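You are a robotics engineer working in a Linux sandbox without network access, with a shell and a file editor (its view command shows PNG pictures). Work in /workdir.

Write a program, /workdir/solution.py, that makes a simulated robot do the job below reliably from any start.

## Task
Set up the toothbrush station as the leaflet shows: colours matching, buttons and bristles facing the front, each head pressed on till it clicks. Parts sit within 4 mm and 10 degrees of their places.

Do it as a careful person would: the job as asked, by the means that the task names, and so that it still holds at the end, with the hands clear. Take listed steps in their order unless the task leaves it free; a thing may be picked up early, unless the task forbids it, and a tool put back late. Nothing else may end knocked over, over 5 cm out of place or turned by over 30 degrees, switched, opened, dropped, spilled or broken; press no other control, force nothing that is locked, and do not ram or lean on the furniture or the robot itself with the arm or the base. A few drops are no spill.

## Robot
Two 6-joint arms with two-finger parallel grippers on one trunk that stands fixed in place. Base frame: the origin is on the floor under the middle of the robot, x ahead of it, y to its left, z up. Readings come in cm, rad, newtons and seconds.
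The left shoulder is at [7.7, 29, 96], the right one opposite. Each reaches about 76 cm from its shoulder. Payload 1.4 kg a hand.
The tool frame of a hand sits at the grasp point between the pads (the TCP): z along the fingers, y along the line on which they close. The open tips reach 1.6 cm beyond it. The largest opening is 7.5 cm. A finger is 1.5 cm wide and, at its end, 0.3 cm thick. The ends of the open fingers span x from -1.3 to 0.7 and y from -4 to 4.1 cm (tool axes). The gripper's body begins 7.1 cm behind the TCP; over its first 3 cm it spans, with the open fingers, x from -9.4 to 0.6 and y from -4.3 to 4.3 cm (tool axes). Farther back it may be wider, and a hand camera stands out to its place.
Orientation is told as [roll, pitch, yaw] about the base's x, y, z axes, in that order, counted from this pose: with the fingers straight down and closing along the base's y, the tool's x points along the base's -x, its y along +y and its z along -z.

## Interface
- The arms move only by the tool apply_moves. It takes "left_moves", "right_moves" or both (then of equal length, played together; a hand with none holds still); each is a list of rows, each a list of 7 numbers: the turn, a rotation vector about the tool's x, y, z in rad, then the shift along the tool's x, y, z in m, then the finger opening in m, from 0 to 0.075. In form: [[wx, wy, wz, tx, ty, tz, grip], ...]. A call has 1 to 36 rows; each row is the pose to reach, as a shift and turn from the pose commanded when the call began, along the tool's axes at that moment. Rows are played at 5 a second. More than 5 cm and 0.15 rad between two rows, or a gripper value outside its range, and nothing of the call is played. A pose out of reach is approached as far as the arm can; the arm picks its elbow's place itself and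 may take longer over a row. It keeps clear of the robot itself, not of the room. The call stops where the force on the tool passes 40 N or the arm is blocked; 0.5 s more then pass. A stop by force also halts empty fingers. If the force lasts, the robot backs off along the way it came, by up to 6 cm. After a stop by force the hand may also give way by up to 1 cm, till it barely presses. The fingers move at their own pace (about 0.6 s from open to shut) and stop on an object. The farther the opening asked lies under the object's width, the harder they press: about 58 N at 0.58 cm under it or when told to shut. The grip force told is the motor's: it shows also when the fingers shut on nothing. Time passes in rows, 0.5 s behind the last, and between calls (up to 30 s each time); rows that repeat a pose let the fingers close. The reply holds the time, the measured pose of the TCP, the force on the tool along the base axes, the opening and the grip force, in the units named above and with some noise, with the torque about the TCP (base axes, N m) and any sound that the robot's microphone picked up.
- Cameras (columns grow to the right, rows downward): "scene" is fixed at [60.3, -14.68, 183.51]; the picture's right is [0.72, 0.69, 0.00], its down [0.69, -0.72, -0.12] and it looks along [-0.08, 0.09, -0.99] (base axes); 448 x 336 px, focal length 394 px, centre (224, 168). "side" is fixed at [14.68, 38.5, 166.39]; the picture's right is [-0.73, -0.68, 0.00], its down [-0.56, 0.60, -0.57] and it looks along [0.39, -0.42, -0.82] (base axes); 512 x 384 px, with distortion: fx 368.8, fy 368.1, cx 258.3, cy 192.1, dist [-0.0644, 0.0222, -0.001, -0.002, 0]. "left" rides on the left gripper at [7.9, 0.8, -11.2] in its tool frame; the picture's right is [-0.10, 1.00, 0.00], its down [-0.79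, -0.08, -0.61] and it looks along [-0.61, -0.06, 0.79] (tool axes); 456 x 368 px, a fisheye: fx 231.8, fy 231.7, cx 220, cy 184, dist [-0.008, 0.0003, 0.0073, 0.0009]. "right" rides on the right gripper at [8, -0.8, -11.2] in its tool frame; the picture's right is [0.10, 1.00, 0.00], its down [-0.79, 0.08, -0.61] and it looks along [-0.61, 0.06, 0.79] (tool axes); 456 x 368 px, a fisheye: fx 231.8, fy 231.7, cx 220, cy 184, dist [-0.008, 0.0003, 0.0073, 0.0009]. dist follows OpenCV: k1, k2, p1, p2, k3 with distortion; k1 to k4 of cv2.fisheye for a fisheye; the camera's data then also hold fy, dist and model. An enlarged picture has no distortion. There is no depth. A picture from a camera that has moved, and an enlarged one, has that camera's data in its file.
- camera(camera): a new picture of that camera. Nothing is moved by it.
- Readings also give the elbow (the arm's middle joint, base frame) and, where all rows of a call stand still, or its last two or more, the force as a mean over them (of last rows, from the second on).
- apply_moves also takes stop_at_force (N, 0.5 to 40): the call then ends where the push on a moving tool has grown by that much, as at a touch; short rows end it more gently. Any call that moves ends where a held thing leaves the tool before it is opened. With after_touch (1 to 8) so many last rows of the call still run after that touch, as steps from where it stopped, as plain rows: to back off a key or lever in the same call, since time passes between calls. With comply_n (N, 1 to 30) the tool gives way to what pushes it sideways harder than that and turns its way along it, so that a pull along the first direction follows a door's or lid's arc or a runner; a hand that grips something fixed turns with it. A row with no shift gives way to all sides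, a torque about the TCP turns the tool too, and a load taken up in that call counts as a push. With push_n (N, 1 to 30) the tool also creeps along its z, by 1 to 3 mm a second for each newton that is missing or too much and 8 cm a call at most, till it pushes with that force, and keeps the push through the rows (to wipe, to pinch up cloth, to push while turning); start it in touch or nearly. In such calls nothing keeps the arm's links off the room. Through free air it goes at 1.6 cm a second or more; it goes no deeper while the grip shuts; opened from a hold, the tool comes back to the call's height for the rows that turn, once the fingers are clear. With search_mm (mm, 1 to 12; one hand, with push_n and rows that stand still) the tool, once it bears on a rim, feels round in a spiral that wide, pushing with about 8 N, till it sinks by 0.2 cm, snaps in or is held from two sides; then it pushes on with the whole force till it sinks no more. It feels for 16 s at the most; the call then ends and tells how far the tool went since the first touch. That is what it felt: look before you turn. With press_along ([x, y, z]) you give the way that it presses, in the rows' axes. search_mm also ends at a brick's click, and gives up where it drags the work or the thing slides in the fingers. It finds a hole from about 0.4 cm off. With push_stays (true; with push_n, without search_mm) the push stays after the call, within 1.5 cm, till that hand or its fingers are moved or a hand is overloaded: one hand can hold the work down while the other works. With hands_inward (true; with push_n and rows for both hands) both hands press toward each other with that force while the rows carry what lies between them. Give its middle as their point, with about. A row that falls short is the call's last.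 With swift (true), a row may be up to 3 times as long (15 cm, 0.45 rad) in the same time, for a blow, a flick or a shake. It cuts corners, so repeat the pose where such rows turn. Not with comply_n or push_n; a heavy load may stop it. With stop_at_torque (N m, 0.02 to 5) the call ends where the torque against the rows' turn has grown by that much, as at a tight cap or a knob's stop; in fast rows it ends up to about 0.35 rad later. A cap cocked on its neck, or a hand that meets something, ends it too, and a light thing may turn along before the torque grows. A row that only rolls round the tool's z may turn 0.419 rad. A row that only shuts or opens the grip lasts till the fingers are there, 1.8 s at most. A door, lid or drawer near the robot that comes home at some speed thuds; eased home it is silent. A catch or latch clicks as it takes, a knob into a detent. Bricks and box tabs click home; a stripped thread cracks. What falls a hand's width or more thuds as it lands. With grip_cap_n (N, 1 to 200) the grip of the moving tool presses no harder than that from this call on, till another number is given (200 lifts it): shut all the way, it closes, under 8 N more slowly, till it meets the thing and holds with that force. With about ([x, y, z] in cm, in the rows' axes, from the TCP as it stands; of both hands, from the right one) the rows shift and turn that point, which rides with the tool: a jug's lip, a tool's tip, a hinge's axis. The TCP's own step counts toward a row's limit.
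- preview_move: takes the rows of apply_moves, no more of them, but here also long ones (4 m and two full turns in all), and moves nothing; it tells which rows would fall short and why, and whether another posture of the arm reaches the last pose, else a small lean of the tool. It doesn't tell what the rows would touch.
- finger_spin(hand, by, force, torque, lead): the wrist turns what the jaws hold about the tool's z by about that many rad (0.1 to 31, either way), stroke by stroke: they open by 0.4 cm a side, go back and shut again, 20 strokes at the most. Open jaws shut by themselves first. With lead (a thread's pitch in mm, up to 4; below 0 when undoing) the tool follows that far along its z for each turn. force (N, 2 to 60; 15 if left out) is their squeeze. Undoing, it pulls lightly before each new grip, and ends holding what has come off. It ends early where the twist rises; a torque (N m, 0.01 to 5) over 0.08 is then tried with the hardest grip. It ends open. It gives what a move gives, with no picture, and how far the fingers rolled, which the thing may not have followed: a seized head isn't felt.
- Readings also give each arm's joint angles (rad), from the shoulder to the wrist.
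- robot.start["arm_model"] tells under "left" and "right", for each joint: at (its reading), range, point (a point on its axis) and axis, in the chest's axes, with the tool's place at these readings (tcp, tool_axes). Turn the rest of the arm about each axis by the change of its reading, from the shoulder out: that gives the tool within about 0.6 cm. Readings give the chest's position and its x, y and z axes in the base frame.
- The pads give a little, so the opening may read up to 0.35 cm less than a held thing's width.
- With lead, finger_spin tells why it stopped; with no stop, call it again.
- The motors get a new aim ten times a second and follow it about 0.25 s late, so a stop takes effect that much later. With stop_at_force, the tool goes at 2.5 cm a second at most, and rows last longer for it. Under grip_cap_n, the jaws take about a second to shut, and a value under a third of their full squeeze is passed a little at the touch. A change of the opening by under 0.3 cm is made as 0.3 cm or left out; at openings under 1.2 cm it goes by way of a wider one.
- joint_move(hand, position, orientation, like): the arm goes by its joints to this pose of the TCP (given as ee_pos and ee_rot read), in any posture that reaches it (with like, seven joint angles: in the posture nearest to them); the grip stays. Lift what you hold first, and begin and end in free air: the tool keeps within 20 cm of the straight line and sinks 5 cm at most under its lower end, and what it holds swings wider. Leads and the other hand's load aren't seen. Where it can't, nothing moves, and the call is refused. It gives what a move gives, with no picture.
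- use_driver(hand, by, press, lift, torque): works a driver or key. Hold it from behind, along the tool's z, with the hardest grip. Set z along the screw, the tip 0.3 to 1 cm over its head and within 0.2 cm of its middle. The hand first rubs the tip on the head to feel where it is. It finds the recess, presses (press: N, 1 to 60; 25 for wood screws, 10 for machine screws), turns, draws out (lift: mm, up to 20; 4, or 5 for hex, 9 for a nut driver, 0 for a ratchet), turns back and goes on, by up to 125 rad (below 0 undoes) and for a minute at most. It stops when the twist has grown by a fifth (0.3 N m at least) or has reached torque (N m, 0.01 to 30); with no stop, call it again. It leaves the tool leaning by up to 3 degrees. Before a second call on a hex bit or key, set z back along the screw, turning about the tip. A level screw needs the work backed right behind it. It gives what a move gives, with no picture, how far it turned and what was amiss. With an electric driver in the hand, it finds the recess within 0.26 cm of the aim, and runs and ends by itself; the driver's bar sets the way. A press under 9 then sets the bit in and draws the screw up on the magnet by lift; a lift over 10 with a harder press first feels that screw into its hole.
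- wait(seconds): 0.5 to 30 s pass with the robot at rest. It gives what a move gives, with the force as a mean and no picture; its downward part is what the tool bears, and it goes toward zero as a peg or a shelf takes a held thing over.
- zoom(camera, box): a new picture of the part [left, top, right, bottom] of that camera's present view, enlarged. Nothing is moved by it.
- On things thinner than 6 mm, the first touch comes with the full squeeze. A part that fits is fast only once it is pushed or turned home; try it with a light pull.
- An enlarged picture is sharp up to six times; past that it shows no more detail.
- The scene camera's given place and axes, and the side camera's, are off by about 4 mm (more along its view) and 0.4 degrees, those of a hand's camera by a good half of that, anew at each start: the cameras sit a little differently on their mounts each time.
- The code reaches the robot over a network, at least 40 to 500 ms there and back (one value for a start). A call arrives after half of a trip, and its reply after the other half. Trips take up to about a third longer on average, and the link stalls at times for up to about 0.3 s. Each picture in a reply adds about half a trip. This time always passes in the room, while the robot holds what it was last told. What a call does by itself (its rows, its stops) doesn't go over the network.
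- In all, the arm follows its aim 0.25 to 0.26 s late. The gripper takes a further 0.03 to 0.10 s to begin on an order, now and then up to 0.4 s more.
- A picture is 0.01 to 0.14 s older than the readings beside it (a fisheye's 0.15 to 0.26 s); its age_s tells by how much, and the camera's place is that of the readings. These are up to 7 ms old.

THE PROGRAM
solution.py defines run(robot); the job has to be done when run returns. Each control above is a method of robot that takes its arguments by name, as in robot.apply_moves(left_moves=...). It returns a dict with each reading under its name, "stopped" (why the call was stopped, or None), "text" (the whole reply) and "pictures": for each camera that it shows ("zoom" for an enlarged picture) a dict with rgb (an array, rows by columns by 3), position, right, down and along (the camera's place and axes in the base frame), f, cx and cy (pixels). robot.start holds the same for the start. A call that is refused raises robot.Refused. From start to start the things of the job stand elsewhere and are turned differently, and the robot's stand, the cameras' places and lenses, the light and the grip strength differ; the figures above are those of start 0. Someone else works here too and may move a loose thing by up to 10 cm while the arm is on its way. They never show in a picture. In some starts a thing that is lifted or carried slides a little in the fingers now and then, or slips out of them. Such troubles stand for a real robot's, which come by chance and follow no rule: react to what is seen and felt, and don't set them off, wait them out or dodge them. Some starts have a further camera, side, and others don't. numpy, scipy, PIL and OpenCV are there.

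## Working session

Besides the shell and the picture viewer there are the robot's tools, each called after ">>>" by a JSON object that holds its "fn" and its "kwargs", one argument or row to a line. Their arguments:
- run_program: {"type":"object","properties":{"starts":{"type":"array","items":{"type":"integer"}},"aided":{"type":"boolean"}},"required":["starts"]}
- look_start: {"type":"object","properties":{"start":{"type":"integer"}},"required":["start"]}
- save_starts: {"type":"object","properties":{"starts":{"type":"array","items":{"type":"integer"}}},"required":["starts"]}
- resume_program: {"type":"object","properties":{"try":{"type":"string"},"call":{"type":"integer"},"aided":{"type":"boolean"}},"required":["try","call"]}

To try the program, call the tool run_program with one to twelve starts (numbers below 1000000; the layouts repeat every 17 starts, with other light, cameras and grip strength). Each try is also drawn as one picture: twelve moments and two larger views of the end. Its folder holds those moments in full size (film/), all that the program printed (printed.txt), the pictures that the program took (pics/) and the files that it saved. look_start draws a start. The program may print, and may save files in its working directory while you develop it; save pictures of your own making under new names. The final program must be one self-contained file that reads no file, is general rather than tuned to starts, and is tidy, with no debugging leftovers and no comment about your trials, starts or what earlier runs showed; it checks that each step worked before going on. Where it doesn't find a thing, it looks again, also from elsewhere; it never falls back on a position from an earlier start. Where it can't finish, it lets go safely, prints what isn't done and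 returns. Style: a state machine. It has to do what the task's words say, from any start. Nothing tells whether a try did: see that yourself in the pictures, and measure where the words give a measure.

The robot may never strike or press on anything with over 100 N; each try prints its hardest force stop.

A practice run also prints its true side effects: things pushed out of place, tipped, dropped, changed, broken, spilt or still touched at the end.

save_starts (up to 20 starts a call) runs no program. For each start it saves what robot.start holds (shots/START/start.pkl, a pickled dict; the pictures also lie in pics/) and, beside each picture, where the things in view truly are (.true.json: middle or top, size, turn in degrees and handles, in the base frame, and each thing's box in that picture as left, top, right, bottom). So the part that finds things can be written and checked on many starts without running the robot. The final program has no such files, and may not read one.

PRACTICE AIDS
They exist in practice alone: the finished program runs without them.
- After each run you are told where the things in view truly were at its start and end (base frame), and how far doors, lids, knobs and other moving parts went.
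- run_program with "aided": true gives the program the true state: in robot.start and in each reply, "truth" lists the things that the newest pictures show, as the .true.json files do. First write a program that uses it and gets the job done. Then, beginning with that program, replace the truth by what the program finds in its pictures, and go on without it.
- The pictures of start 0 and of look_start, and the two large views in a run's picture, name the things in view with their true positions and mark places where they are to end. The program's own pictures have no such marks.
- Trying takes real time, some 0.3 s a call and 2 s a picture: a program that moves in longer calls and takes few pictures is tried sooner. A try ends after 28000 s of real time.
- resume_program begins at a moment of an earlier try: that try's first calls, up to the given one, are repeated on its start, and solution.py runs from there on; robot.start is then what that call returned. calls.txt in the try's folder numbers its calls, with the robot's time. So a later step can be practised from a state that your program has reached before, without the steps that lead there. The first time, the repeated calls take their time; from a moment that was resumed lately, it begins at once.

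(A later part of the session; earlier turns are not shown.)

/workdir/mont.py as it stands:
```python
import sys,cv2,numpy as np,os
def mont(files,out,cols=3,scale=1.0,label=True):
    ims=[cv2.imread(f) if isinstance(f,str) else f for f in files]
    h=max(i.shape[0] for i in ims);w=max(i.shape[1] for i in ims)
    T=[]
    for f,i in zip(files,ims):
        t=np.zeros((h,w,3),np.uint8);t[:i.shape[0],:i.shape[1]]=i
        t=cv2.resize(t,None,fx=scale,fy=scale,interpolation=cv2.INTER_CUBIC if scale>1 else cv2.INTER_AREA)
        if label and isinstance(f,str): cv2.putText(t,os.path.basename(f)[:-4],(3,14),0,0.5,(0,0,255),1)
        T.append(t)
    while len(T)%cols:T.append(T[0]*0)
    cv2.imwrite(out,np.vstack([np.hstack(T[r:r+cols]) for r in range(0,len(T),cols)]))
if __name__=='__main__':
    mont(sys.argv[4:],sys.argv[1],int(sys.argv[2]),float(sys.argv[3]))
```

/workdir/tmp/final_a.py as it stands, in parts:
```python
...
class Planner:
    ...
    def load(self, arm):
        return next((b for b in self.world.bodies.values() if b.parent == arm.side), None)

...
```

View /workdir/tmp/m.png

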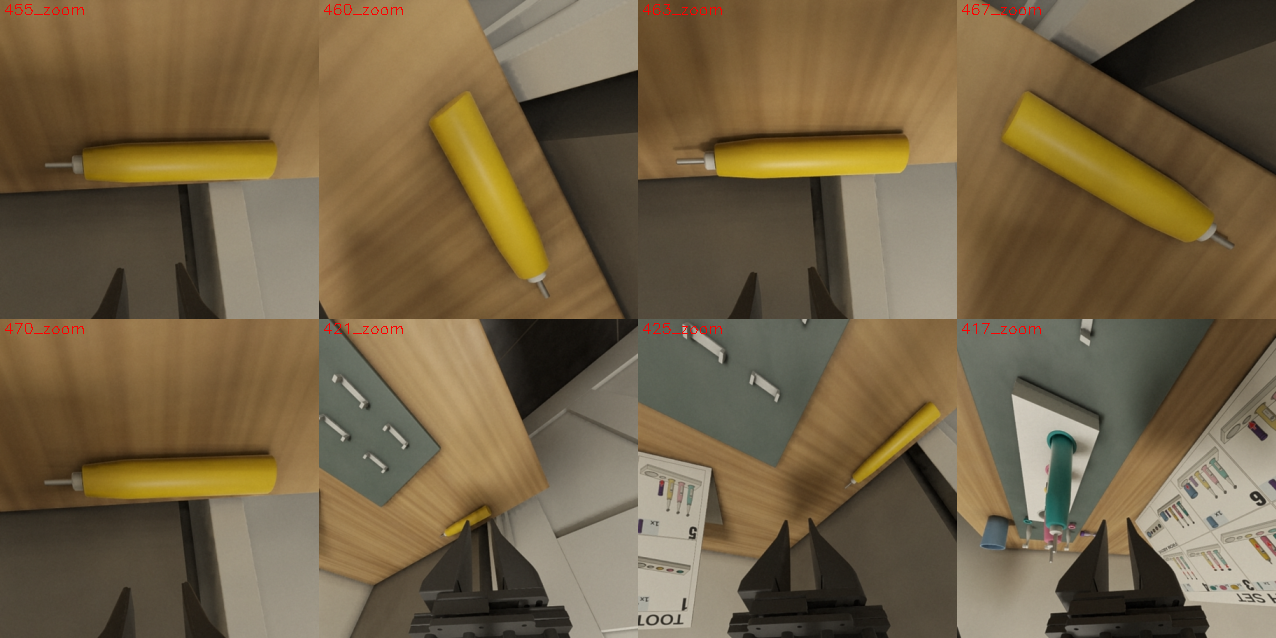

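```bash
cd /workdir; python3 bt2.py | cut -c1-110 | head -150; cat xspin.py; cat xdrop.py
```

```text
843
own 1
 face -1.00-0.20 n14 scored1 err pct [0.29 0.29 0.29] need>7: 3 applied 1
 face 0.20-0.40 n23 scored5 err pct [7.22 7.79 8.03] need>7: 3 applied 2
 face 0.40-0.55 n17 scored12 err pct [2.81 7.67 9.09] need>7: 1 applied 0
 face 0.55-0.70 n47 scored44 err pct [ 1.86  7.1  16.37] need>7: 27 applied 27
 face 0.70-0.80 n4 scored3 err pct [0.32 0.75 0.85] need>7: 3 applied 2
 face 0.80-0.90 n52 scored51 err pct [1.41 3.73 7.86] need>7: 5 applied 6
 face 0.90-1.01 n353 scored352 err pct [1.21 3.43 7.11] need>7: 16 applied 25
own 0
 face -1.00-0.20 n53 scored0 err pct  need>7: 2 applied 0
 face 0.20-0.40 n164 scored2 err pct [7.93 8.08 8.11] need>7: 10 applied 0
 face 0.40-0.55 n34 scored6 err pct [4.68 5.74 5.93] need>7: 0 applied 0
 face 0.55-0.70 n39 scored12 err pct [2.1  3.51 3.91] need>7: 24 applied 1
 face 0.70-0.80 n14 scored14 err pct [2.57 8.9  9.81] need>7: 1 applied 3
 face 0.80-0.90 n17 scored15 err pct [1.05 7.52 7.93] need>7: 2 applied 4
 face 0.90-1.01 n12 scored12 err pct [1.26 1.75 2.1 ] need>7: 1 applied 1
--- applied or needed
26:7 193 FETCH own face 0.97 1.00 score 0.147 spin 12 need 11 hid 0 doubt 3.3
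26:7 194 ALIGN own face 0.96 1.00 score 0.121 spin 15 need 16 hid 0 doubt 1.0
26:7 195 ALIGN oth face 0.30 0.15 score 0.000 spin 9 need 16 hid 1 doubt 0.8
27:53 112 ALIGN own face 0.90 0.94 score 0.100 spin -9 need -4 hid 0 doubt 3.2
28:67 99 ALIGN own face 0.80 0.99 score 0.037 spin 45 need 45 hid 0 doubt 2.9
28:77 110 FETCH own face 0.63 0.92 score 0.099 spin -30 need -25 hid 0 doubt 3.2
28:77 111 ALIGN own face 0.68 0.90 score 0.128 spin -24 need -21 hid 0 doubt 1.3
28:77 112 ALIGN oth face 0.68 -0.01 score 0.000 spin -45 need -21 hid 1 doubt 1.0
28:77 113 ALIGN own face 0.68 0.90 score 0.146 spin -24 need -21 hid 0 doubt 0.9
28:77 114 ALIGN oth face 0.66 -0.02 score 0.000 spin -45 need -21 hid 1 doubt 0.8
28:77 115 ALIGN own face 0.67 0.88 score 0.152 spin -21 need -21 hid 0 doubt 0.8
28:77 116 ALIGN oth face 0.66 0.27 score 0.005 spin -27 need -22 hid 1 doubt 0.7
28:77 117 ALIGN own face 0.67 0.87 score 0.138 spin -21 need -22 hid 0 doubt 0.7
28:77 118 ALIGN oth face 0.64 0.25 score 0.001 spin -27 need -22 hid 1 doubt 0.6
28:77 119 ALIGN own face 0.67 0.87 score 0.133 spin -21 need -22 hid 0 doubt 0.7
28:77 120 ALIGN oth face 0.65 -0.03 score 0.000 spin -45 need -22 hid 1 doubt 0.6
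28:77 121 ALIGN own face 0.67 0.87 score 0.131 spin -21 need -23 hid 0 doubt 0.6
28:77 122 ALIGN oth face 0.65 0.21 score 0.004 spin -30 need -23 hid 1 doubt 0.6
28:77 123 ALIGN own face 0.66 0.89 score 0.126 spin -24 need -23 hid 0 doubt 0.6
28:77 124 ALIGN oth face 0.65 -0.04 score 0.000 spin -45 need -23 hid 1 doubt 0.6
28:77 125 ALIGN own face 0.66 0.89 score 0.123 spin -24 need -23 hid 0 doubt 0.6
28:77 126 ALIGN oth face 0.65 0.22 score 0.007 spin -30 need -23 hid 1 doubt 0.6
28:77 127 ALIGN own face 0.66 0.89 score 0.123 spin -24 need -24 hid 0 doubt 0.6
28:77 128 ALIGN oth face 0.66 0.22 score 0.016 spin -30 need -25 hid 1 doubt 0.6
28:77 129 ALIGN own face 0.66 0.89 score 0.126 spin -24 need -24 hid 0 doubt 0.6
28:77 130 ALIGN oth face 0.65 0.21 score 0.007 spin -30 need -24 hid 1 doubt 0.6
28:77 131 ALIGN own face 0.66 0.89 score 0.132 spin -24 need -24 hid 0 doubt 0.5
28:77 132 ALIGN oth face 0.65 0.21 score 0.016 spin -30 need -24 hid 1 doubt 0.5
28:77 133 ALIGN own face 0.66 0.88 score 0.124 spin -24 need -24 hid 0 doubt 0.6
28:77 134 ALIGN oth face 0.61 -0.11 score 0.000 spin -45 need -24 hid 1 doubt 0.6
28:77 135 ALIGN own face 0.66 0.89 score 0.125 spin -24 need -24 hid 0 doubt 0.6
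28:77 136 ALIGN oth face 0.62 -0.11 score 0.000 spin -45 need -24 hid 1 doubt 0.5
28:77 137 ALIGN own face 0.66 0.88 score 0.133 spin -24 need -24 hid 0 doubt 0.5
28:77 138 ALIGN oth face 0.61 -0.12 score 0.000 spin -45 need -24 hid 1 doubt 0.5
28:77 139 ALIGN own face 0.66 0.89 score 0.123 spin -24 need -25 hid 0 doubt 0.6
28:77 140 ALIGN oth face 0.60 -0.13 score 0.000 spin -45 need -25 hid 1 doubt 0.6
28:77 141 ALIGN own face 0.66 0.89 score 0.134 spin -24 need -25 hid 0 doubt 0.6
28:77 142 ALIGN oth face 0.61 -0.12 score 0.000 spin -45 need -25 hid 1 doubt 0.6
28:77 143 ALIGN own face 0.66 0.89 score 0.130 spin -24 need -25 hid 0 doubt 0.5
28:77 144 ALIGN oth face 0.61 -0.12 score 0.000 spin -45 need -25 hid 1 doubt 0.5
28:77 145 ALIGN own face 0.66 0.89 score 0.110 spin -24 need -25 hid 0 doubt 0.6
28:77 146 ALIGN oth face 0.61 -0.11 score 0.000 spin -45 need -25 hid 1 doubt 0.6
28:77 147 ALIGN own face 0.66 0.90 score 0.114 spin -27 need -25 hid 0 doubt 0.6
28:77 148 ALIGN oth face 0.61 -0.11 score 0.000 spin -45 need -25 hid 1 doubt 0.6
28:77 149 ALIGN own face 0.66 0.91 score 0.114 spin -27 need -25 hid 0 doubt 0.6
28:77 150 ALIGN oth face 0.62 -0.11 score 0.000 spin -45 need -25 hid 1 doubt 0.6
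28:77 151 ALIGN own face 0.66 0.90 score 0.119 spin -27 need -25 hid 0 doubt 0.6
28:77 152 ALIGN oth face 0.62 -0.11 score 0.000 spin -45 need -25 hid 1 doubt 0.6
28:77 153 ALIGN own face 0.66 0.90 score 0.124 spin -27 need -25 hid 0 doubt 0.6
28:77 154 ALIGN oth face 0.61 -0.11 score 0.000 spin -45 need -25 hid 1 doubt 0.6
28:77 155 ALIGN own face 0.67 0.91 score 0.104 spin -27 need -25 hid 0 doubt 0.7
28:77 156 ALIGN oth face 0.63 -0.10 score 0.000 spin -45 need -25 hid 1 doubt 0.6
28:77 157 ALIGN own face 0.66 0.90 score 0.131 spin -27 need -25 hid 0 doubt 0.6
28:77 158 ALIGN oth face 0.62 -0.10 score 0.000 spin -45 need -25 hid 1 doubt 0.6
29:68 116 FETCH own face 0.97 0.94 score 0.115 spin -27 need -23 hid 0 doubt 3.2
29:68 150 ALIGN oth face 0.92 0.97 score 0.164 spin -27 need -28 hid 0 doubt 2.9
29:68 166 FETCH own face 0.92 0.95 score 0.098 spin 24 need 25 hid 0 doubt 3.3
29:68 167 ALIGN own face 0.91 0.95 score 0.116 spin 24 need 26 hid 0 doubt 3.0
29:68 168 ALIGN oth face 0.27 0.17 score 0.000 spin 6 need 26 hid 1 doubt 2.9
29:68 169 ALIGN own face 0.93 0.96 score 0.112 spin 24 need 25 hid 0 doubt 2.5
29:68 170 ALIGN oth face 0.25 0.20 score 0.000 spin 3 need 24 hid 1 doubt 2.4
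29:68 171 ALIGN own face 0.94 0.96 score 0.102 spin 24 need 24 hid 0 doubt 2.3
29:68 172 ALIGN oth face 0.30 0.20 score 0.000 spin 6 need 24 hid 1 doubt 2.3
29:68 173 ALIGN own face 0.94 0.95 score 0.109 spin 24 need 24 hid 0 doubt 2.2
29:68 174 ALIGN oth face 0.28 0.17 score 0.000 spin 6 need 22 hid 1 doubt 2.1
29:76 108 FETCH own face 0.62 -0.07 score 0.000 spin -45 need -22 hid 0 doubt 3.4
29:76 109 ALIGN own face 0.61 -0.08 score 0.000 spin -45 need -21 hid 0 doubt 3.3
29:76 110 ALIGN oth face 0.81 0.93 score 0.169 spin -18 need -16 hid 0 doubt 3.0
29:76 111 ALIGN own face 0.55 -0.16 score 0.000 spin -45 need -16 hid 0 doubt 2.9
29:76 112 ALIGN oth face 0.80 0.91 score 0.179 spin -15 need -14 hid 0 doubt 2.7
29:76 121 FETCH own face 0.86 0.95 score 0.102 spin 21 need 24 hid 0 doubt 3.2
29:76 122 ALIGN own face 0.86 0.95 score 0.090 spin 21 need 22 hid 0 doubt 3.0
29:76 123 ALIGN oth face 0.23 0.18 score 0.000 spin 3 need 20 hid 1 doubt 2.8
29:76 124 ALIGN own face 0.88 0.95 score 0.103 spin 18 need 21 hid 0 doubt 2.6
29:76 125 ALIGN oth face 0.25 0.15 score 0.000 spin 6 need 19 hid 1 doubt 2.5
29:76 126 ALIGN own face 0.89 0.95 score 0.091 spin 18 need 19 hid 0 doubt 2.3
29:76 127 ALIGN oth face 0.27 0.18 score 0.000 spin 6 need 18 hid 1 doubt 2.3
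30:89 102 FETCH own face 0.39 0.57 score 0.046 spin 12 need 4 hid 0 doubt 3.6
31:100 100 FETCH own face 0.87 0.82 score -0.004 spin -45 need 44 hid 0 doubt 3.9
31:94 98 FETCH own face -0.07 0.61 score 0.111 spin -42 need -42 hid 0 doubt 4.1
26:8 303 ALIGN own face 0.99 0.99 score 0.122 spin -9 need -6 hid 0 doubt 0.8
27:57 104 ALIGN own face 0.92 0.97 score 0.136 spin -9 need -8 hid 0 doubt 1.0
27:57 106 ALIGN own face 0.93 0.97 score 0.138 spin -9 need -8 hid 0 doubt 0.8
27:59 137 FETCH own face 0.97 0.99 score 0.166 spin 9 need 10 hid 0 doubt 3.6
27:59 138 ALIGN own face 0.95 0.97 score 0.149 spin 12 need 9 hid 0 doubt 3.6
27:66 149 ALIGN own face 0.96 0.98 score 0.107 spin -9 need -6 hid 0 doubt 0.6
27:66 151 ALIGN own face 0.96 0.98 score 0.109 spin -9 need -5 hid 0 doubt 0.5
27:66 153 ALIGN own face 0.96 0.98 score 0.110 spin -9 need -5 hid 0 doubt 0.5
28:68 141 ALIGN own face 0.93 0.95 score 0.101 spin -9 need -6 hid 0 doubt 0.9
28:68 149 ALIGN own face 0.98 1.00 score 0.119 spin -9 need -3 hid 0 doubt 1.0
28:70 120 FETCH own face 0.89 0.94 score 0.079 spin -9 need -1 hid 0 doubt 3.3
28:72 113 FETCH own face 0.59 0.78 score 0.074 spin 15 need -1 hid 0 doubt 3.5
28:76 150 ALIGN own face 0.93 0.92 score 0.091 spin -9 need -6 hid 0 doubt 0.7
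28:78 104 FETCH own face 0.56 0.68 score 0.074 spin 9 need 0 hid 0 doubt 3.5
28:78 123 ALIGN own face 0.99 1.00 score 0.110 spin -9 need -4 hid 0 doubt 0.8
29:73 92 FETCH own face 0.76 0.94 score 0.177 spin -24 need -24 hid 0 doubt 3.2
29:73 102 FETCH own face 0.97 0.96 score 0.123 spin 24 need 26 hid 0 doubt 3.3
29:73 103 ALIGN own face 0.97 0.95 score 0.145 spin 27 need 27 hid 0 doubt 2.9
29:73 104 ALIGN oth face -0.11 -0.78 score 0.000 spin -45 need 27 hid 1 doubt 2.9
29:73 105 ALIGN own face 0.97 0.95 score 0.149 spin 27 need 27 hid 0 doubt 2.7
29:73 106 ALIGN oth face -0.10 -0.77 score 0.000 spin -45 need 27 hid 1 doubt 2.7
29:77 93 FETCH own face 0.22 0.66 score 0.073 spin -30 need -28 hid 0 doubt 4.1
29:77 105 FETCH own face 0.80 0.96 score 0.121 spin 21 need 22 hid 0 doubt 3.2
30:84 113 ALIGN own face 0.16 0.32 score 0.004 spin -45 need -175 hid 0 doubt 3.2
30:84 117 ALIGN own face 0.13 0.20 score 0.000 spin -15 need -176 hid 0 doubt 2.8
30:90 127 ALIGN own face 0.97 0.99 score 0.128 spin -9 need -5 hid 0 doubt 2.5
31:95 119 FETCH own face 0.99 1.00 score 0.146 spin -9 need -3 hid 0 doubt 3.2
--- other camera, scored
27:60 95 face 0.80 0.85 score 0.055 spin 6 need 0 hid 0 q 0.81/108
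27:60 97 face 0.79 0.84 score 0.078 spin 6 need -2 hid 0 q 0.89/96
28:67 88 face 0.65 0.65 score 0.083 spin 0 need 1 hid 1 q 0.90/106
28:67 90 face 0.64 0.64 score 0.096 spin 0 need -1 hid 1 q 0.94/101
29:68 148 face 0.95 0.96 score 0.186 spin 3 need 2 hid 0 q 0.95/110
29:68 150 face 0.92 0.97 score 0.164 spin -27 need -28 hid 0 q 0.78/82
29:68 158 face 0.95 0.95 score 0.181 spin -3 need -3 hid 0 q 0.93/116
29:68 160 face 0.95 0.94 score 0.193 spin -3 need -3 hid 0 q 0.94/124
29:76 110 face 0.81 0.93 score 0.169 spin -18 need -16 hid 0 q 0.95/113
29:76 112 face 0.80 0.91 score 0.179 spin -15 need -14 hid 0 q 0.95/120
30:79 203 face 0.99 1.00 score 0.196 spin 3 need 1 hid 0 q 0.90/109
30:79 205 face 0.99 0.99 score 0.207 spin 3 need 1 hid 0 q 0.91/108
30:79 207 face 0.98 0.98 score 0.213 spin 0 need 0 hid 0 q 0.89/102
30:89 104 face 0.70 0.70 score 0.180 spin 0 need -3 hid 0 q 0.92/113
30:89 106 face 0.65 0.65 score 0.166 spin 0 need -3 hid 0 q 0.96/109
30:89 114 face 0.81 0.90 score 0.077 spin -12 need -4 hid 0 q 0.86/90
30:89 116 face 0.81 0.88 score 0.084 spin -9 need -1 hid 0 q 0.92/95
31:100 104 face 0.76 0.72 score 0.210 spin -3 need -0 hid 0 q 0.95/110
31:100 106 face 0.76 0.73 score 0.215 spin -3 need -1 hid 0 q 0.96/112
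31:84 95 face 0.83 0.80 score 0.034 spin -3 need -6 hid 0 q 0.83/103
31:84 97 face 0.77 0.71 score 0.058 spin -6 need -5 hid 0 q 0.87/119
31:94 100 face 0.68 0.60 score 0.136 spin -6 need -4 hid 0 q 0.94/95
31:94 102 face 0.64 0.56 score 0.134 spin -6 need -2 hid 1 q 0.97/109
31:94 126 face 0.46 0.36 score 0.111 spin 6 need 0 hid 0 q 0.88/107
MOST_SETBACKS=14
SPIN={'n':0,'off':False,'seen':set()}
_att=Worker.attach
def _a(self,arm,body):
    _att(self,arm,body); SPIN['off']=False
    if body.kind=='head' and body.name not in SPIN['seen']:
        SPIN['seen'].add(body.name); SPIN['n']+=1
        if SPIN['n']<3:
            body.local=body.local@Pose(R=yawed(25 if SPIN['n']==1 else -25)); SPIN['off']=SPIN['n']==2; say('   INJECTED spin',SPIN)
Worker.attach=_a
_bt=World.bristles_turn
def _b(self,p,name):
    s=_bt(self,p,name); say('   bristles',s); return 0 if SPIN['off'] else s
World.bristles_turn=_b
MOST_SETBACKS=16
DROP={'rng':None,'n':0,'state':''}
_send2=Rig.send
def _s2(self,arm,rows,**how):
    load=self.planner.load(arm)
    if DROP['rng'] is None: DROP['rng']=np.random.default_rng(int(1000*abs(self.robot.start['left_ee_pos'][0])+100*abs(self.robot.start['right_ee_pos'][1])))
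    rng=DROP['rng']; far=norm(rows.p[-1])>9
    if load and DROP['state'] in('carry','stage','fetch') and len(rows.p)>=6 and not how and DROP['n']<7 and rng.random()<(0.4 if far else 0.05):
        DROP['n']+=1; k=int(rng.integers(2,len(rows.p)-2)); R=Pose.join([rows[:k+2]]+[rows[k+1]]*2)[:36]
        g=np.where(np.arange(len(R.p))<k,0,min(WIDTH[load.kind]+1.5,7.5))
        reply=self.robot.apply_moves(**{arm.side+'_moves':np.c_[turn_of(R.R),R.p/100,g/100].round(6).tolist()}); self.note(reply)
        if reply['stopped']: arm.anchor()
        else: arm.told=arm.solve(arm.chain(arm.told)[0]@R[-1])
        say('   INJECTED',short(load.name),'at',self.world.middle(load.name),self.world.pose(load.name).axis); self.steady=False
        try: _send2(self,arm,Pose(np.zeros((3,3))))
        except Setback: pass
        raise Setback('injected: the held thing left the tool')
    return _send2(self,arm,rows,**how)
Rig.send=_s2
def _wrap2(name):
    f=getattr(Task,name)
    def g(self): DROP['state']=name; return f(self)
    setattr(Task,name,g)
for _st in State:
    if _st is not State.END: _wrap2(_st.name.lower())
```

>>> {"fn": "run_program", "kwargs": {
  "starts": [118,123],
  "aided": true
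}}

```text
start 118: the program ran to its end; ended at 1060 s after 658 calls; force stops 0; side effects: none; picture: runs/034_start118/film.png
truly, at the start (base frame, cm): toothbrush handle middle [48.0, 26.4, 77.0], turned -90.0 degrees; name ring middle [42.0, -19.5, 76.5], turned -90.0 degrees; toothbrush handle middle [48.0, 20.2, 77.0], turned -90.0 degrees; name ring middle [54.0, -19.5, 76.5], turned -90.0 degrees; toothbrush handle middle [48.0, 32.6, 77.0], turned -90.0 degrees; name ring middle [48.0, -19.5, 76.5], turned -90.0 degrees; sand timer middle [56.4, -30.2, 79.5], turned 16.0 degrees; rinsing beaker middle [34.9, -30.0, 78.4], turned 74.0 degrees; brush head middle [53.8, -26.0, 78.9], turned -80.0 degrees; brush head middle [47.8, -26.0, 78.9], turned -98.0 degrees; brush head middle [41.8, -26.0, 78.9], turned -86.0 degrees; toothbrush station middle [47.0, -1.0, 76.7], turned -90.0 degrees; toothbrush board middle [48.0, -1.0, 75.4], turned -90.0 degrees
truly, at the end (base frame, cm): toothbrush handle middle [47.6, 9.5, 84.3], turned -90.0 degrees; name ring middle [47.5, 9.6, 90.1], turned -78.0 degrees; toothbrush handle middle [47.7, 4.3, 84.3], turned -90.0 degrees; name ring middle [47.7, 4.3, 90.1], turned -70.0 degrees; toothbrush handle middle [47.6, -0.9, 84.3], turned -91.0 degrees; name ring middle [47.6, -0.9, 90.1], turned -48.0 degrees; sand timer middle [47.7, -5.4, 80.5], turned 157.0 degrees; rinsing beaker middle [47.7, -11.0, 80.6], turned 67.0 degrees; brush head middle [47.4, -0.9, 94.2], turned -92.0 degrees; brush head middle [47.5, 4.3, 94.2], turned -88.0 degrees; brush head middle [47.4, 9.6, 94.2], turned -93.0 degrees; bathroom door middle [0.0, 66.9, 99.9], turned to 0.0 degrees (shut 0.0, open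 100.0)
truly, parts that move: bathroom door turns from 0 (shut) to 100 (open) degrees: 0 at the start, 0 to 0 on the way, 0 at the end
The station is set up.

start 123: the program ran to its end; ended at 1231 s after 811 calls; force stops 0; side effects: none; picture: runs/034_start123/film.png
truly, at the start (base frame, cm): toothbrush handle middle [53.0, 26.4, 77.0], turned -90.0 degrees; name ring middle [47.0, -19.5, 76.5], turned -90.0 degrees; toothbrush handle middle [53.0, 20.2, 77.0], turned -90.0 degrees; name ring middle [59.0, -19.5, 76.5], turned -90.0 degrees; toothbrush handle middle [53.0, 32.6, 77.0], turned -90.0 degrees; name ring middle [53.0, -19.5, 76.5], turned -90.0 degrees; sand timer middle [68.0, -27.9, 75.1], turned 89.0 degrees; rinsing beaker middle [38.8, -26.3, 78.4], turned 46.0 degrees; brush head middle [58.8, -26.0, 78.9], turned -80.0 degrees; brush head middle [52.8, -26.0, 78.9], turned -98.0 degrees; brush head middle [46.8, -26.0, 78.9], turned -86.0 degrees; toothbrush station middle [52.0, -1.0, 76.7], turned -90.0 degrees; toothbrush board middle [53.0, -1.0, 75.4], turned -90.0 degrees
truly, at the end (base frame, cm): toothbrush handle middle [52.7, 9.5, 84.3], turned -90.0 degrees; name ring middle [52.7, 9.4, 90.1], turned -45.0 degrees; toothbrush handle middle [52.7, 4.2, 84.3], turned -91.0 degrees; name ring middle [52.6, 4.2, 90.1], turned -53.0 degrees; toothbrush handle middle [52.7, -1.0, 84.3], turned -90.0 degrees; name ring middle [52.6, -1.0, 90.1], turned -70.0 degrees; sand timer middle [52.5, -5.6, 80.5], turned 90.0 degrees; rinsing beaker middle [52.6, -10.9, 80.6], turned 132.0 degrees; brush head middle [52.5, -1.0, 94.2], turned -89.0 degrees; brush head middle [52.4, 4.2, 94.2], turned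 -89.0 degrees; brush head middle [52.5, 9.5, 94.2], turned -88.0 degrees; bathroom door middle [5.0, 66.9, 99.9], turned to 0.0 degrees (shut 0.0, open 100.0)
truly, parts that move: bathroom door turns from 0 (shut) to 100 (open) degrees: 0 at the start, 0 to 0 on the way, 0 at the end
Setback: the timer is not where it was
The station is set up.
```

```bash
cd /workdir; grep -n "head-" runs/034_start118/log.txt | grep -E "^[0-9]+:(v|==|   plan|   held)" | sed -n '/PLAN\|plan head/,$p' | sed -E 's/(station|board|ring-.|timer|beaker|.H):[0-9./]+ //g' | cut -c1-190 | head -70
```

```text
536:   plan head-t left h3.2 p50 y-50 None
537:== FETCH #343 head-t cpu81 real324
540:v088 #346 l f753 hand 0.08 0.16 *head-t:0.99/2/156 head-p:0.98/1/60 head-t d[-0.4  0.1  0.3] T[2 0 0] yaw 4/4 tilt 1/0
544:v089 #350 l f617 hand 0.10 0.07 *head-t:0.91/1/152 head-p:1.00/1/41 head-t d[-0.1  0.   0. ] T[2 0 0] yaw 4/4 tilt 1/0
549:v090 #355 l f561 hand 0.33 0.18 *head-t:1.00/4/63 head-p:0.93/4/108 head-y:0.96/2/54 head-t d[ 2.2  1.8 -2.5] T[2 0 0] yaw 2/0 tilt 5/5
551:== CARRY #355 head-t cpu83 real335
554:== ALIGN #357 head-t cpu83 real341
556:v091 #359 l f505 hand 0.08 0.13 **head-t:1.00/1/58 head-y:0.90/1/30 head-t d[-0.1  0.4  0.6] T[1 1 2] yaw 0/-1 tilt 1/1 tH d[ 0.   0.  -0.1] T[ 1 -1  1] yaw 0/0 tilt 0/0
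557:v092 #360 r f926 hand 0.14 0.15 **head-t:0.89/3/96 head-t d[ 0.9 -1.4 -0.6] T[ 2 -1  1] yaw 1/-1 tilt 1/1 tH d[-0.1 -0.   0. ] T[ 1 -1  1] yaw 0/0 tilt 0/0
560:v093 #363 l f537 hand 0.04 0.13 **head-t:1.00/1/66 head-y:0.91/1/35 head-t d[-0.3 -0.3  0.1] T[ 2 -1  1] yaw -1/-3 tilt 0/0 tH d[-0.  0.  0.] T[ 1 -1  1] yaw 0/0 tilt 0/0
561:v094 #364 r f994 hand 0.02 0.01 **head-t:0.93/2/92 head-t d[ 0.1 -0.1 -0.1] T[ 3 -1  1] yaw -0/-3 tilt 0/0 tH d[-0.  0.  0.] T[ 1 -1  1] yaw 0/0 tilt 0/0
563:== INSERT #364 head-t cpu84 real349
585:== PRESS #374 head-t cpu84 real358
605:== RELEASE #383 head-t cpu85 real367
611:v095 #388 l f853 hand 0.07 0.08 **head-t:1.00/3/180 head-t d[-0.2  0.9  0.9] T[3 0 1] yaw -3/-3 tilt 0/1 tH d[-0.1  0.6  0. ] T[0 0 1] yaw -1/0 tilt 0/0
612:v096 #389 r f1312 hand 0.02 0.04 **head-t:0.98/1/184 head-t d[ 0.2 -0.3 -0.2] T[3 0 1] yaw -3/-3 tilt 0/1 tH d[-0.2  0.2 -0. ] T[-1  0  1] yaw -0/0 tilt 0/0
618:v097 #393 l f425 hand 0.13 0.12 *head-t:1.00/1/36 tH d[ 0.2 -0.3  0. ] T[0 0 1] yaw -0/0 tilt 0/0
621:   plan head-p right h2.5 p40 y-10 None
622:== FETCH #393 head-p cpu88 real378
626:v098 #397 r f753 hand 0.12 0.15 *head-p:0.90/2/167 head-y:0.98/2/119 head-p d[ 0.  -0.  -0.1] T[2 0 0] yaw -8/-8 tilt 1/0
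630:v099 #401 r f570 hand 0.04 0.03 *head-p:0.95/1/146 head-y:0.96/1/47 head-p d[-0.  0.  0.] T[2 0 0] yaw -8/-8 tilt 1/0
637:v100 #408 r f514 hand 0.07 0.12 *head-p:0.90/2/41 head-y:1.00/1/17 head-p d[-0.8  0.1 -0.2] T[2 0 0] yaw -8/-6 tilt 2/0
639:== CARRY #408 head-p cpu89 real389
642:== ALIGN #410 head-p cpu89 real397
644:v101 #412 r f507 hand 0.02 0.16 **head-p:0.94/1/47 head-t:0.97/2/131 head-p d[-0.2  0.1 -0.2] T[ 2 -1  1] yaw 1/2 tilt 0/2 pH d[-0. -0. -0.] T[ 1 -1  0] yaw -1/0 tilt 0/0
645:v102 #413 l f835 hand 0.11 0.19 **head-p:0.00/0/0 head-t:0.96/1/112 head-y:0.96/0/53 head-p d[-0. -0.  0.] T[ 2 -1  1] yaw 1/2 tilt 0/2 pH d[-0.  0.  0.] T[ 1 -1  0] yaw -1/0 tilt 0/0
647:== INSERT #413 head-p cpu90 real401
685:== PRESS #431 head-p cpu90 real423
705:== RELEASE #440 head-p cpu90 real435
711:v103 #445 r f860 hand 0.11 0.11 **head-p:0.94/2/197 head-p d[-0.5 -0.1  0.9] T[ 1 -1  1] yaw 1/2 tilt 0/0 pH d[-0.4  0.1  0. ] T[-1 -1  1] yaw -1/0 tilt 0/0
712:v104 #446 l f1129 hand 0.03 0.11 **head-p:0.88/3/104 head-t:0.92/2/149 head-y:1.00/0/17 head-p d[ 0.7 -0.2 -0.3] T[ 2 -1  0] yaw 1/2 tilt 0/0 pH d[ 0.4 -0.1 -0. ] T[ 0 -1  0] yaw -1/0 ti
718:v105 #450 l f413 hand 0.22 0.12 *head-t:1.00/2/49 head-p:0.95/0/22 pH d[ 0.4 -0.2  0. ] T[ 0 -1  1] yaw -1/0 tilt 0/0
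721:   plan head-y right h2.9 p30 y10 None
722:== FETCH #450 head-y cpu95 real448
726:v106 #454 r f798 hand 0.09 0.11 *head-y:0.94/1/179 head-y d[-0.  0.  0.] T[2 0 0] yaw 9/10 tilt 1/0
730:v107 #458 r f595 hand 0.17 0.12 *head-y:0.94/3/163 head-y d[0. 0. 0.] T[2 0 0] yaw 10/10 tilt 1/0
737:v108 #465 r f540 hand 0.17 0.21 *head-y:0.97/1/75 head-y d[-0.8  0.6 -0.9] T[2 0 0] yaw 9/10 tilt 2/1
739:== CARRY #465 head-y cpu96 real460
742:== ALIGN #467 head-y cpu96 real467
744:v109 #469 r f557 hand 0.08 0.09 **head-y:0.95/1/73 head-p:0.95/2/130 head-y d[ 0.6 -0.2 -0.5] T[ 3 -1  1] yaw 1/1 tilt 0/1 yH d[-0.  0.  0.] T[ 0 -1  0] yaw -1/0 tilt 0/0
745:v110 #470 l f883 hand 0.10 0.06 **head-y:1.00/1/29 head-t:0.93/1/108 head-p:0.98/1/93 head-y d[ 0.6  0.2 -0.2] T[ 3 -1  1] yaw 1/1 tilt 0/1 yH d[-0.  0.  0.] T[ 0 -1  1] yaw -1/0 tilt 0/
747:== INSERT #470 head-y cpu97 real471
783:== PRESS #487 head-y cpu97 real487
803:== RELEASE #496 head-y cpu97 real498
809:v111 #501 r f913 hand 0.13 0.17 **head-y:0.94/2/199 head-p:1.00/2/23 head-y d[-0.1  0.2  0.6] T[ 3 -1  0] yaw -0/-2 tilt 0/0 yH d[-0.1  0.3  0. ] T[ 1 -1  1] yaw -1/-1 tilt 0/0
810:v112 #502 l f1209 hand 0.04 0.03 **head-y:0.99/2/121 head-t:0.86/1/80 head-p:0.98/2/118 head-y d[-0.8 -0.2 -0.1] T[ 2 -1  0] yaw -0/-2 tilt 0/0 yH d[-0.4 -0.   0. ] T[ 0 -1  1] yaw -1/-1
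816:v113 #506 r f422 hand 0.12 0.04 *head-t:0.93/1/27 head-y:0.94/1/32 yH d[ 0.5  0.7 -0.4] T[ 1 -1  0] yaw 1/-1 tilt 0/0
1018:v130 #622 l f420 hand 0.03 0.14 *head-t:1.00/1/22 head-y:1.00/1/21 tH d[0. 0. 0.] T[0 0 1] yaw -0/0 tilt 0/0
1023:v131 #625 l f426 hand 0.03 0.06 *head-t:0.98/1/51 head-p:0.83/0/18 pH d[ 0.6 -0.3 -0.1] T[ 1 -2  0] yaw -1/0 tilt 0/0
1029:v132 #629 r f422 hand 0.10 0.14 *head-p:1.00/1/27 head-y:0.94/1/36 yH d[ 0.9  0.9 -0.6] T[1 0 0] yaw -0/-1 tilt 0/0
1035:v133 #633 l f1329 hand 0.11 0.06 *head-t:0.99/3/71 ring-t d[ 0. -0.  0.] T[ 1 -1  1] yaw -10/12 tilt 0/0
1040:v134 #636 l f1097 hand 0.13 0.09 *head-p:1.00/1/74 ring-p d[-0.   0.1  0.1] T[ 0 -1  1] yaw 159/20 tilt 0/0
1046:v135 #640 r f1216 hand 0.10 0.09 *head-p:1.00/1/15 head-y:0.99/1/76 ring-y d[-1.1 -0.5  0.7] T[ 0 -1  1] yaw -130/42 tilt 0/0
1048:== REVIEW #640 head-t cpu114 real626
1052:v136 #644 l f734 hand 0.11 0.15 *head-t:0.95/2/130 head-p:0.98/2/123 head-t d[-0. -0.  0.] T[ 2 -1  0] yaw -2/-3 tilt 0/0
1054:== REVIEW #644 head-p cpu116 real631
1057:v137 #647 l f756 hand 0.05 0.18 *head-p:1.00/2/131 head-t:0.97/1/118 head-y:0.98/3/124 head-p d[ 0. -0.  0.] T[ 2 -1  1] yaw 2/2 tilt 0/0
1059:== REVIEW #647 head-y cpu117 real634
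1063:v138 #651 r f731 hand 0.13 0.15 *head-y:0.95/1/131 head-p:0.98/2/122 head-y d[-0.  0. -0.] T[ 2 -1  0] yaw -1/-2 tilt 0/0
```

```bash
cd /workdir; cat runs/033_start118/printed.txt; cat > tmp/ls118.py <<'E'
import json,glob,numpy as np
for f in sorted(glob.glob('runs/033_start118/pics/*_zoom.json')):
    d=json.load(open(f)); n=int(f.split('/')[-1][:3])
    if 330<n<560: print(n,np.round(d['position'],1),np.round(d['along'],2),round(d['f']))
print(d.keys())
E
python3 tmp/ls118.py; cat src/p3_picture.py | sed -n 1,110p
```

```text
Not done: head for the teal handle
347 [ 37.  -10.3 102.5] [ 0.64  0.61 -0.46] 1361
348 [ 29.8  19.  103.2] [ 0.62 -0.78  0.09] 1493
352 [28.8 -0.4 96.2] [ 0.99  0.05 -0.13] 409
355 [ 40.2 -12.3  87.3] [ 0.84 -0.4  -0.36] 1504
360 [ 42.5 -13.5  83.1] [ 0.84 -0.41 -0.36] 1311
367 [ 42.  -13.6  86.7] [ 0.84 -0.39 -0.38] 1114
371 [ 38.3  -4.4 101.5] [ 0.67  0.65 -0.37] 943
372 [ 25.8  20.2 102.9] [ 0.77 -0.63  0.09] 1243
375 [ 38.2  -4.6 101.2] [ 0.67  0.64 -0.37] 996
376 [ 25.8  20.2 102.8] [ 0.77 -0.63  0.09] 1300
392 [ 38.1  -4.7 101.4] [ 0.67  0.64 -0.37] 985
393 [ 25.8  20.2 102.8] [ 0.77 -0.63  0.09] 1282
396 [ 38.2  -4.4 100.8] [ 0.67  0.64 -0.37] 1012
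397 [ 25.8  20.2 102.8] [ 0.77 -0.63  0.09] 1375
418 [ 36.7  -5.8 101. ] [ 0.68  0.65 -0.35] 1284
419 [ 25.8  20.2 102.9] [ 0.77 -0.63  0.1 ] 1498
423 [29.   7.9 95.5] [ 0.96 -0.27 -0.12] 416
427 [ 29.2 -13.   83.1] [ 0.66 -0.75 -0.03] 749
431 [ 31.8 -15.1  80.5] [ 0.65 -0.76 -0.03] 618
438 [ 32.  -15.   83.5] [ 0.65 -0.76 -0.04] 561
442 [38.4 21.6 98.3] [ 0.59 -0.81  0.  ] 521
443 [ 31.   -9.1 108. ] [ 0.63  0.77 -0.1 ] 938
446 [39.2 22.2 97.9] [ 0.52 -0.85 -0.02] 567
447 [ 31.  -9. 108.] [ 0.63  0.77 -0.1 ] 1021
481 [37.7 25.2 98.1] [ 0.5  -0.86 -0.03] 747
482 [ 31.1  -9.  107.9] [ 0.63  0.77 -0.1 ] 1239
486 [30.2 17.1 95.7] [ 0.88 -0.46 -0.11] 420
490 [ 33.8 -24.6  88.9] [ 0.89 -0.07 -0.46] 812
494 [ 35.8 -24.7  84.4] [ 0.88 -0.08 -0.46] 596
500 [ 36.  -25.   87.8] [ 0.88 -0.07 -0.47] 540
504 [ 35.4  -1.4 103.5] [ 0.89  0.04 -0.45] 550
505 [ 39.1  24.6 102.5] [ 0.26 -0.96  0.08] 876
531 [ 33.4  -1.3 104.3] [ 0.89  0.04 -0.45] 947
532 [ 39.2  24.5 102.4] [ 0.26 -0.96  0.08] 1194
536 [30.3  7.1 95.9] [ 0.92 -0.36 -0.15] 420
539 [ 39.6 -31.9  86.9] [ 0.89  0.36 -0.28] 774
543 [ 41.6 -31.1  82.6] [ 0.88  0.37 -0.29] 584
550 [ 41.8 -31.   86. ] [ 0.88  0.37 -0.29] 530
555 [ 35.1   1.6 101.8] [ 0.93  0.24 -0.28] 531
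556 [ 39.3  30.2 102.8] [ 0.26 -0.96  0.08] 900
559 [ 34.9   1.3 101.5] [ 0.93  0.24 -0.28] 555
dict_keys(['position', 'right', 'down', 'along', 'f', 'cx', 'cy', 'age_s'])

# ------------------------------------------------------------------ pictures

# hue (degrees), its leeway, and the saturation from which the colour counts at all and fully
HUES = {"teal": (177, 18, 0.17, 0.34), "pink": (343, 16, 0.14, 0.27), "yellow": (47, 10, 0.26, 0.42),
        "purple": (272, 20, 0.20, 0.35), "blue": (208, 13, 0.14, 0.25),
        "tuft": (205, 20, 0.12, 0.30), "wood": (33, 8, 0.18, 0.32)}


def white_balance(rgb):
    """The gains that turn the brightest pale parts of a picture grey."""
    pixels = cv2.blur(np.float32(rgb), (5, 5)).reshape(-1, 3)
    pixels = pixels[(pixels.min(1) > 0.7 * pixels.max(1)) & (pixels.max(1) < 250)]
    if len(pixels) < 500:
        return np.ones(3)
    white = pixels[np.argsort(-pixels.min(1))[:max(len(pixels) // 25, 200)]].mean(0)
    return white.mean() / white


def camera_pose(data):
    axes = np.array([data["right"], data["down"], data["along"]]).T
    return Pose(data["position"], Rotation.from_matrix(axes).as_matrix())


class View:
    """The geometry of an undistorted picture."""

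    def __init__(self, f, centre, size, eye):
        self.f, self.centre, self.size, self.eye = f, centre, size, eye

    def project(self, points):
        at = self.eye.into(points)
        return self.f * at[..., :2] / np.maximum(at[..., 2:], 0.5) + self.centre

    def quick_pixels(self, points):
        """As project, for a large float32 array of rows by columns by 3."""
        at = cv2.transform(points, np.c_[self.eye.R.T, -self.eye.p @ self.eye.R])
        return at[..., :2] * (np.float32(self.f) / np.maximum(at[..., 2:], np.float32(0.5))) + np.float32(self.centre)

    def rays(self, pixels):
        flat = (np.asarray(pixels, float) - self.centre) / self.f
        return unit(np.concatenate([flat, np.ones_like(flat[..., :1])], -1) @ self.eye.R.T)

    def on_level(self, pixels, z):
        way = self.rays(pixels)
        return self.eye.p + way * (z - self.eye.p[2]) / np.minimum(way[..., 2:], -1e-3)

    def shows(self, points, border=4):
        at = self.project(points)
        return ((at > border) & (at < self.size - 1 - border)).all(-1) & (
            self.eye.into(points)[..., 2] > 1)

    @staticmethod
    def sample(image, pixels):
        at = np.float32(pixels)
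        return cv2.remap(image, at[..., 0], at[..., 1], cv2.INTER_LINEAR,
                         borderMode=cv2.BORDER_REPLICATE)

    def across(self, edges):
        """For each edge point: its pixel, the unit step outward across the edge in the picture,
        and how many pixels it moves that way for a cm along each axis."""
        at = self.project(edges.place)
        along = unit(self.project(edges.place + 0.01 * edges.tangent) - at)
        normal = np.c_[-along[:, 1], along[:, 0]]
        rate = np.stack([((self.project(edges.place + 0.01 * e) - at) * normal).sum(1) / 0.01
                         for e in np.eye(3)], 1)
        side = np.where((rate * edges.outward).sum(1) < 0, -1, 1)[:, None]
        return at, normal * side, rate * side


class Picture(View):
    """An undistorted picture, with a map of how well each pixel matches each colour."""

    def __init__(self, data, gains=1.0):
        super().__init__(data["f"], np.array([data["cx"], data["cy"]]) - 0.5,
                         np.array(data["rgb"].shape[1::-1]), camera_pose(data))
        self.rgb = cv2.GaussianBlur(np.float32(data["rgb"] / 255 * gains), (0, 0), 0.7)
        self.light = cv2.GaussianBlur(np.float32(data["rgb"] / 255 * gains) ** 2.2, (0, 0), 0.7)
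        self.hue, self.saturation, self.value = cv2.split(cv2.cvtColor(self.rgb, cv2.COLOR_RGB2HSV))
        self.maps = {}
        self.grain = np.median(norm(self.rgb[::4, 1:] - self.rgb[::4, :-1]))

    def edge_distances(self):
        """For each of eight directions: how far each pixel is from an edge that faces that way."""
        smooth = cv2.GaussianBlur(self.rgb, (0, 0), 1.0)
        slopes = np.stack([cv2.Sobel(smooth, cv2.CV_32F, k, 1 - k) for k in (1, 0)], -1)
        dx, dy = np.take_along_axis(slopes, dot(slopes, slopes).argmax(2)[..., None, None], 2)[:, :, 0].T
        least = 1000 * max(0.025, 6 * self.grain)
        edges = cv2.Canny(np.int16(1000 * dx.T), np.int16(1000 * dy.T), least, 1.6 * least, L2gradient=True)
        facing = np.degrees(2 * np.arctan2(dy.T, dx.T))
        return np.stack([cv2.distanceTransform(np.uint8((edges == 0) | (abs(wrapped(facing - 45 * k)) > 42)),
                                               cv2.DIST_L2, 3) for k in range(8)])

    def edge_distance(self, pixels, normals):
        facing = np.round(heading(normals) / 22.5).astype(int) % 8
        x, y = np.moveaxis(np.int32(np.clip(pixels + 0.5, 0, self.size - 1)), -1, 0)
        return self.edge_distances[facing, y, x]

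    def match(self, colour):
        if colour not in self.maps:
            if colour in HUES:
                hue, leeway, low, high = HUES[colour]
                found = (ramp(abs(wrapped(self.hue - hue)), 1.6 * leeway, leeway)
                         * ramp(self.saturation, low, high) * ramp(self.value, 0.05, 0.12))
                if colour in ("yellow", "wood"):
                    yellowish = ramp(self.hue + 22 * self.saturation, 47, 52)
                    found *= yellowish if colour == "yellow" else 1 - yellowish
            elif colour == "board":
                found = 1 - self.match("wood")
```

```bash
cd /workdir/runs/033_start118/pics; python3 /workdir/mont.py /workdir/tmp/m.png 4 0.85 431_zoom.png 438_zoom.png 442_zoom.png 446_zoom.png 443_zoom.png 447_zoom.png 481_zoom.png 482_zoom.png; sed -n 420,485p ../calls.txt | awk '{printf "%s %s %s; ", $1,$2,$4}'
```

```text
420 678.7 apply_moves; 421 679.8 apply_moves; 422 680.9 apply_moves; 423 682.0 apply_moves; 424 683.1 apply_moves; 425 684.2 apply_moves; 426 685.5 apply_moves; 427 686.8 apply_moves; 428 687.9 apply_moves; 429 689.0 apply_moves; 430 690.1 apply_moves; 431 691.2 apply_moves; 432 692.5 apply_moves; 433 694.6 apply_moves; 434 696.1 wait; 435 696.3 zoom; 436 698.4 zoom; 437 704.2 apply_moves; 438 706.6 apply_moves; 439 708.0 wait; 440 708.2 zoom; 441 714.8 apply_moves; 442 718.1 apply_moves; 443 719.5 wait; 444 719.7 zoom; 445 721.6 apply_moves; 446 723.9 apply_moves; 447 725.3 wait; 448 725.5 zoom; 449 726.9 apply_moves; 450 728.2 apply_moves; 451 730.3 apply_moves; 452 731.7 wait; 453 731.9 zoom; 454 736.5 apply_moves; 455 741.1 apply_moves; 456 742.5 wait; 457 742.7 zoom; 458 743.3 zoom; 459 744.9 apply_moves; 460 746.0 apply_moves; 461 747.1 apply_moves; 462 748.2 apply_moves; 463 749.3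 apply_moves; 464 750.4 apply_moves; 465 751.5 apply_moves; 466 752.5 apply_moves; 467 753.6 apply_moves; 468 754.8 apply_moves; 469 755.9 apply_moves; 470 757.1 apply_moves; 471 758.2 apply_moves; 472 759.3 apply_moves; 473 760.4 apply_moves; 474 761.5 apply_moves; 475 762.6 apply_moves; 476 763.7 apply_moves; 477 764.8 apply_moves; 478 765.9 apply_moves; 479 767.0 apply_moves; 480 768.3 apply_moves; 481 770.4 apply_moves; 482 771.8 wait; 483 772.0 zoom; 484 772.5 zoom; 485 777.4 apply_moves; 
```

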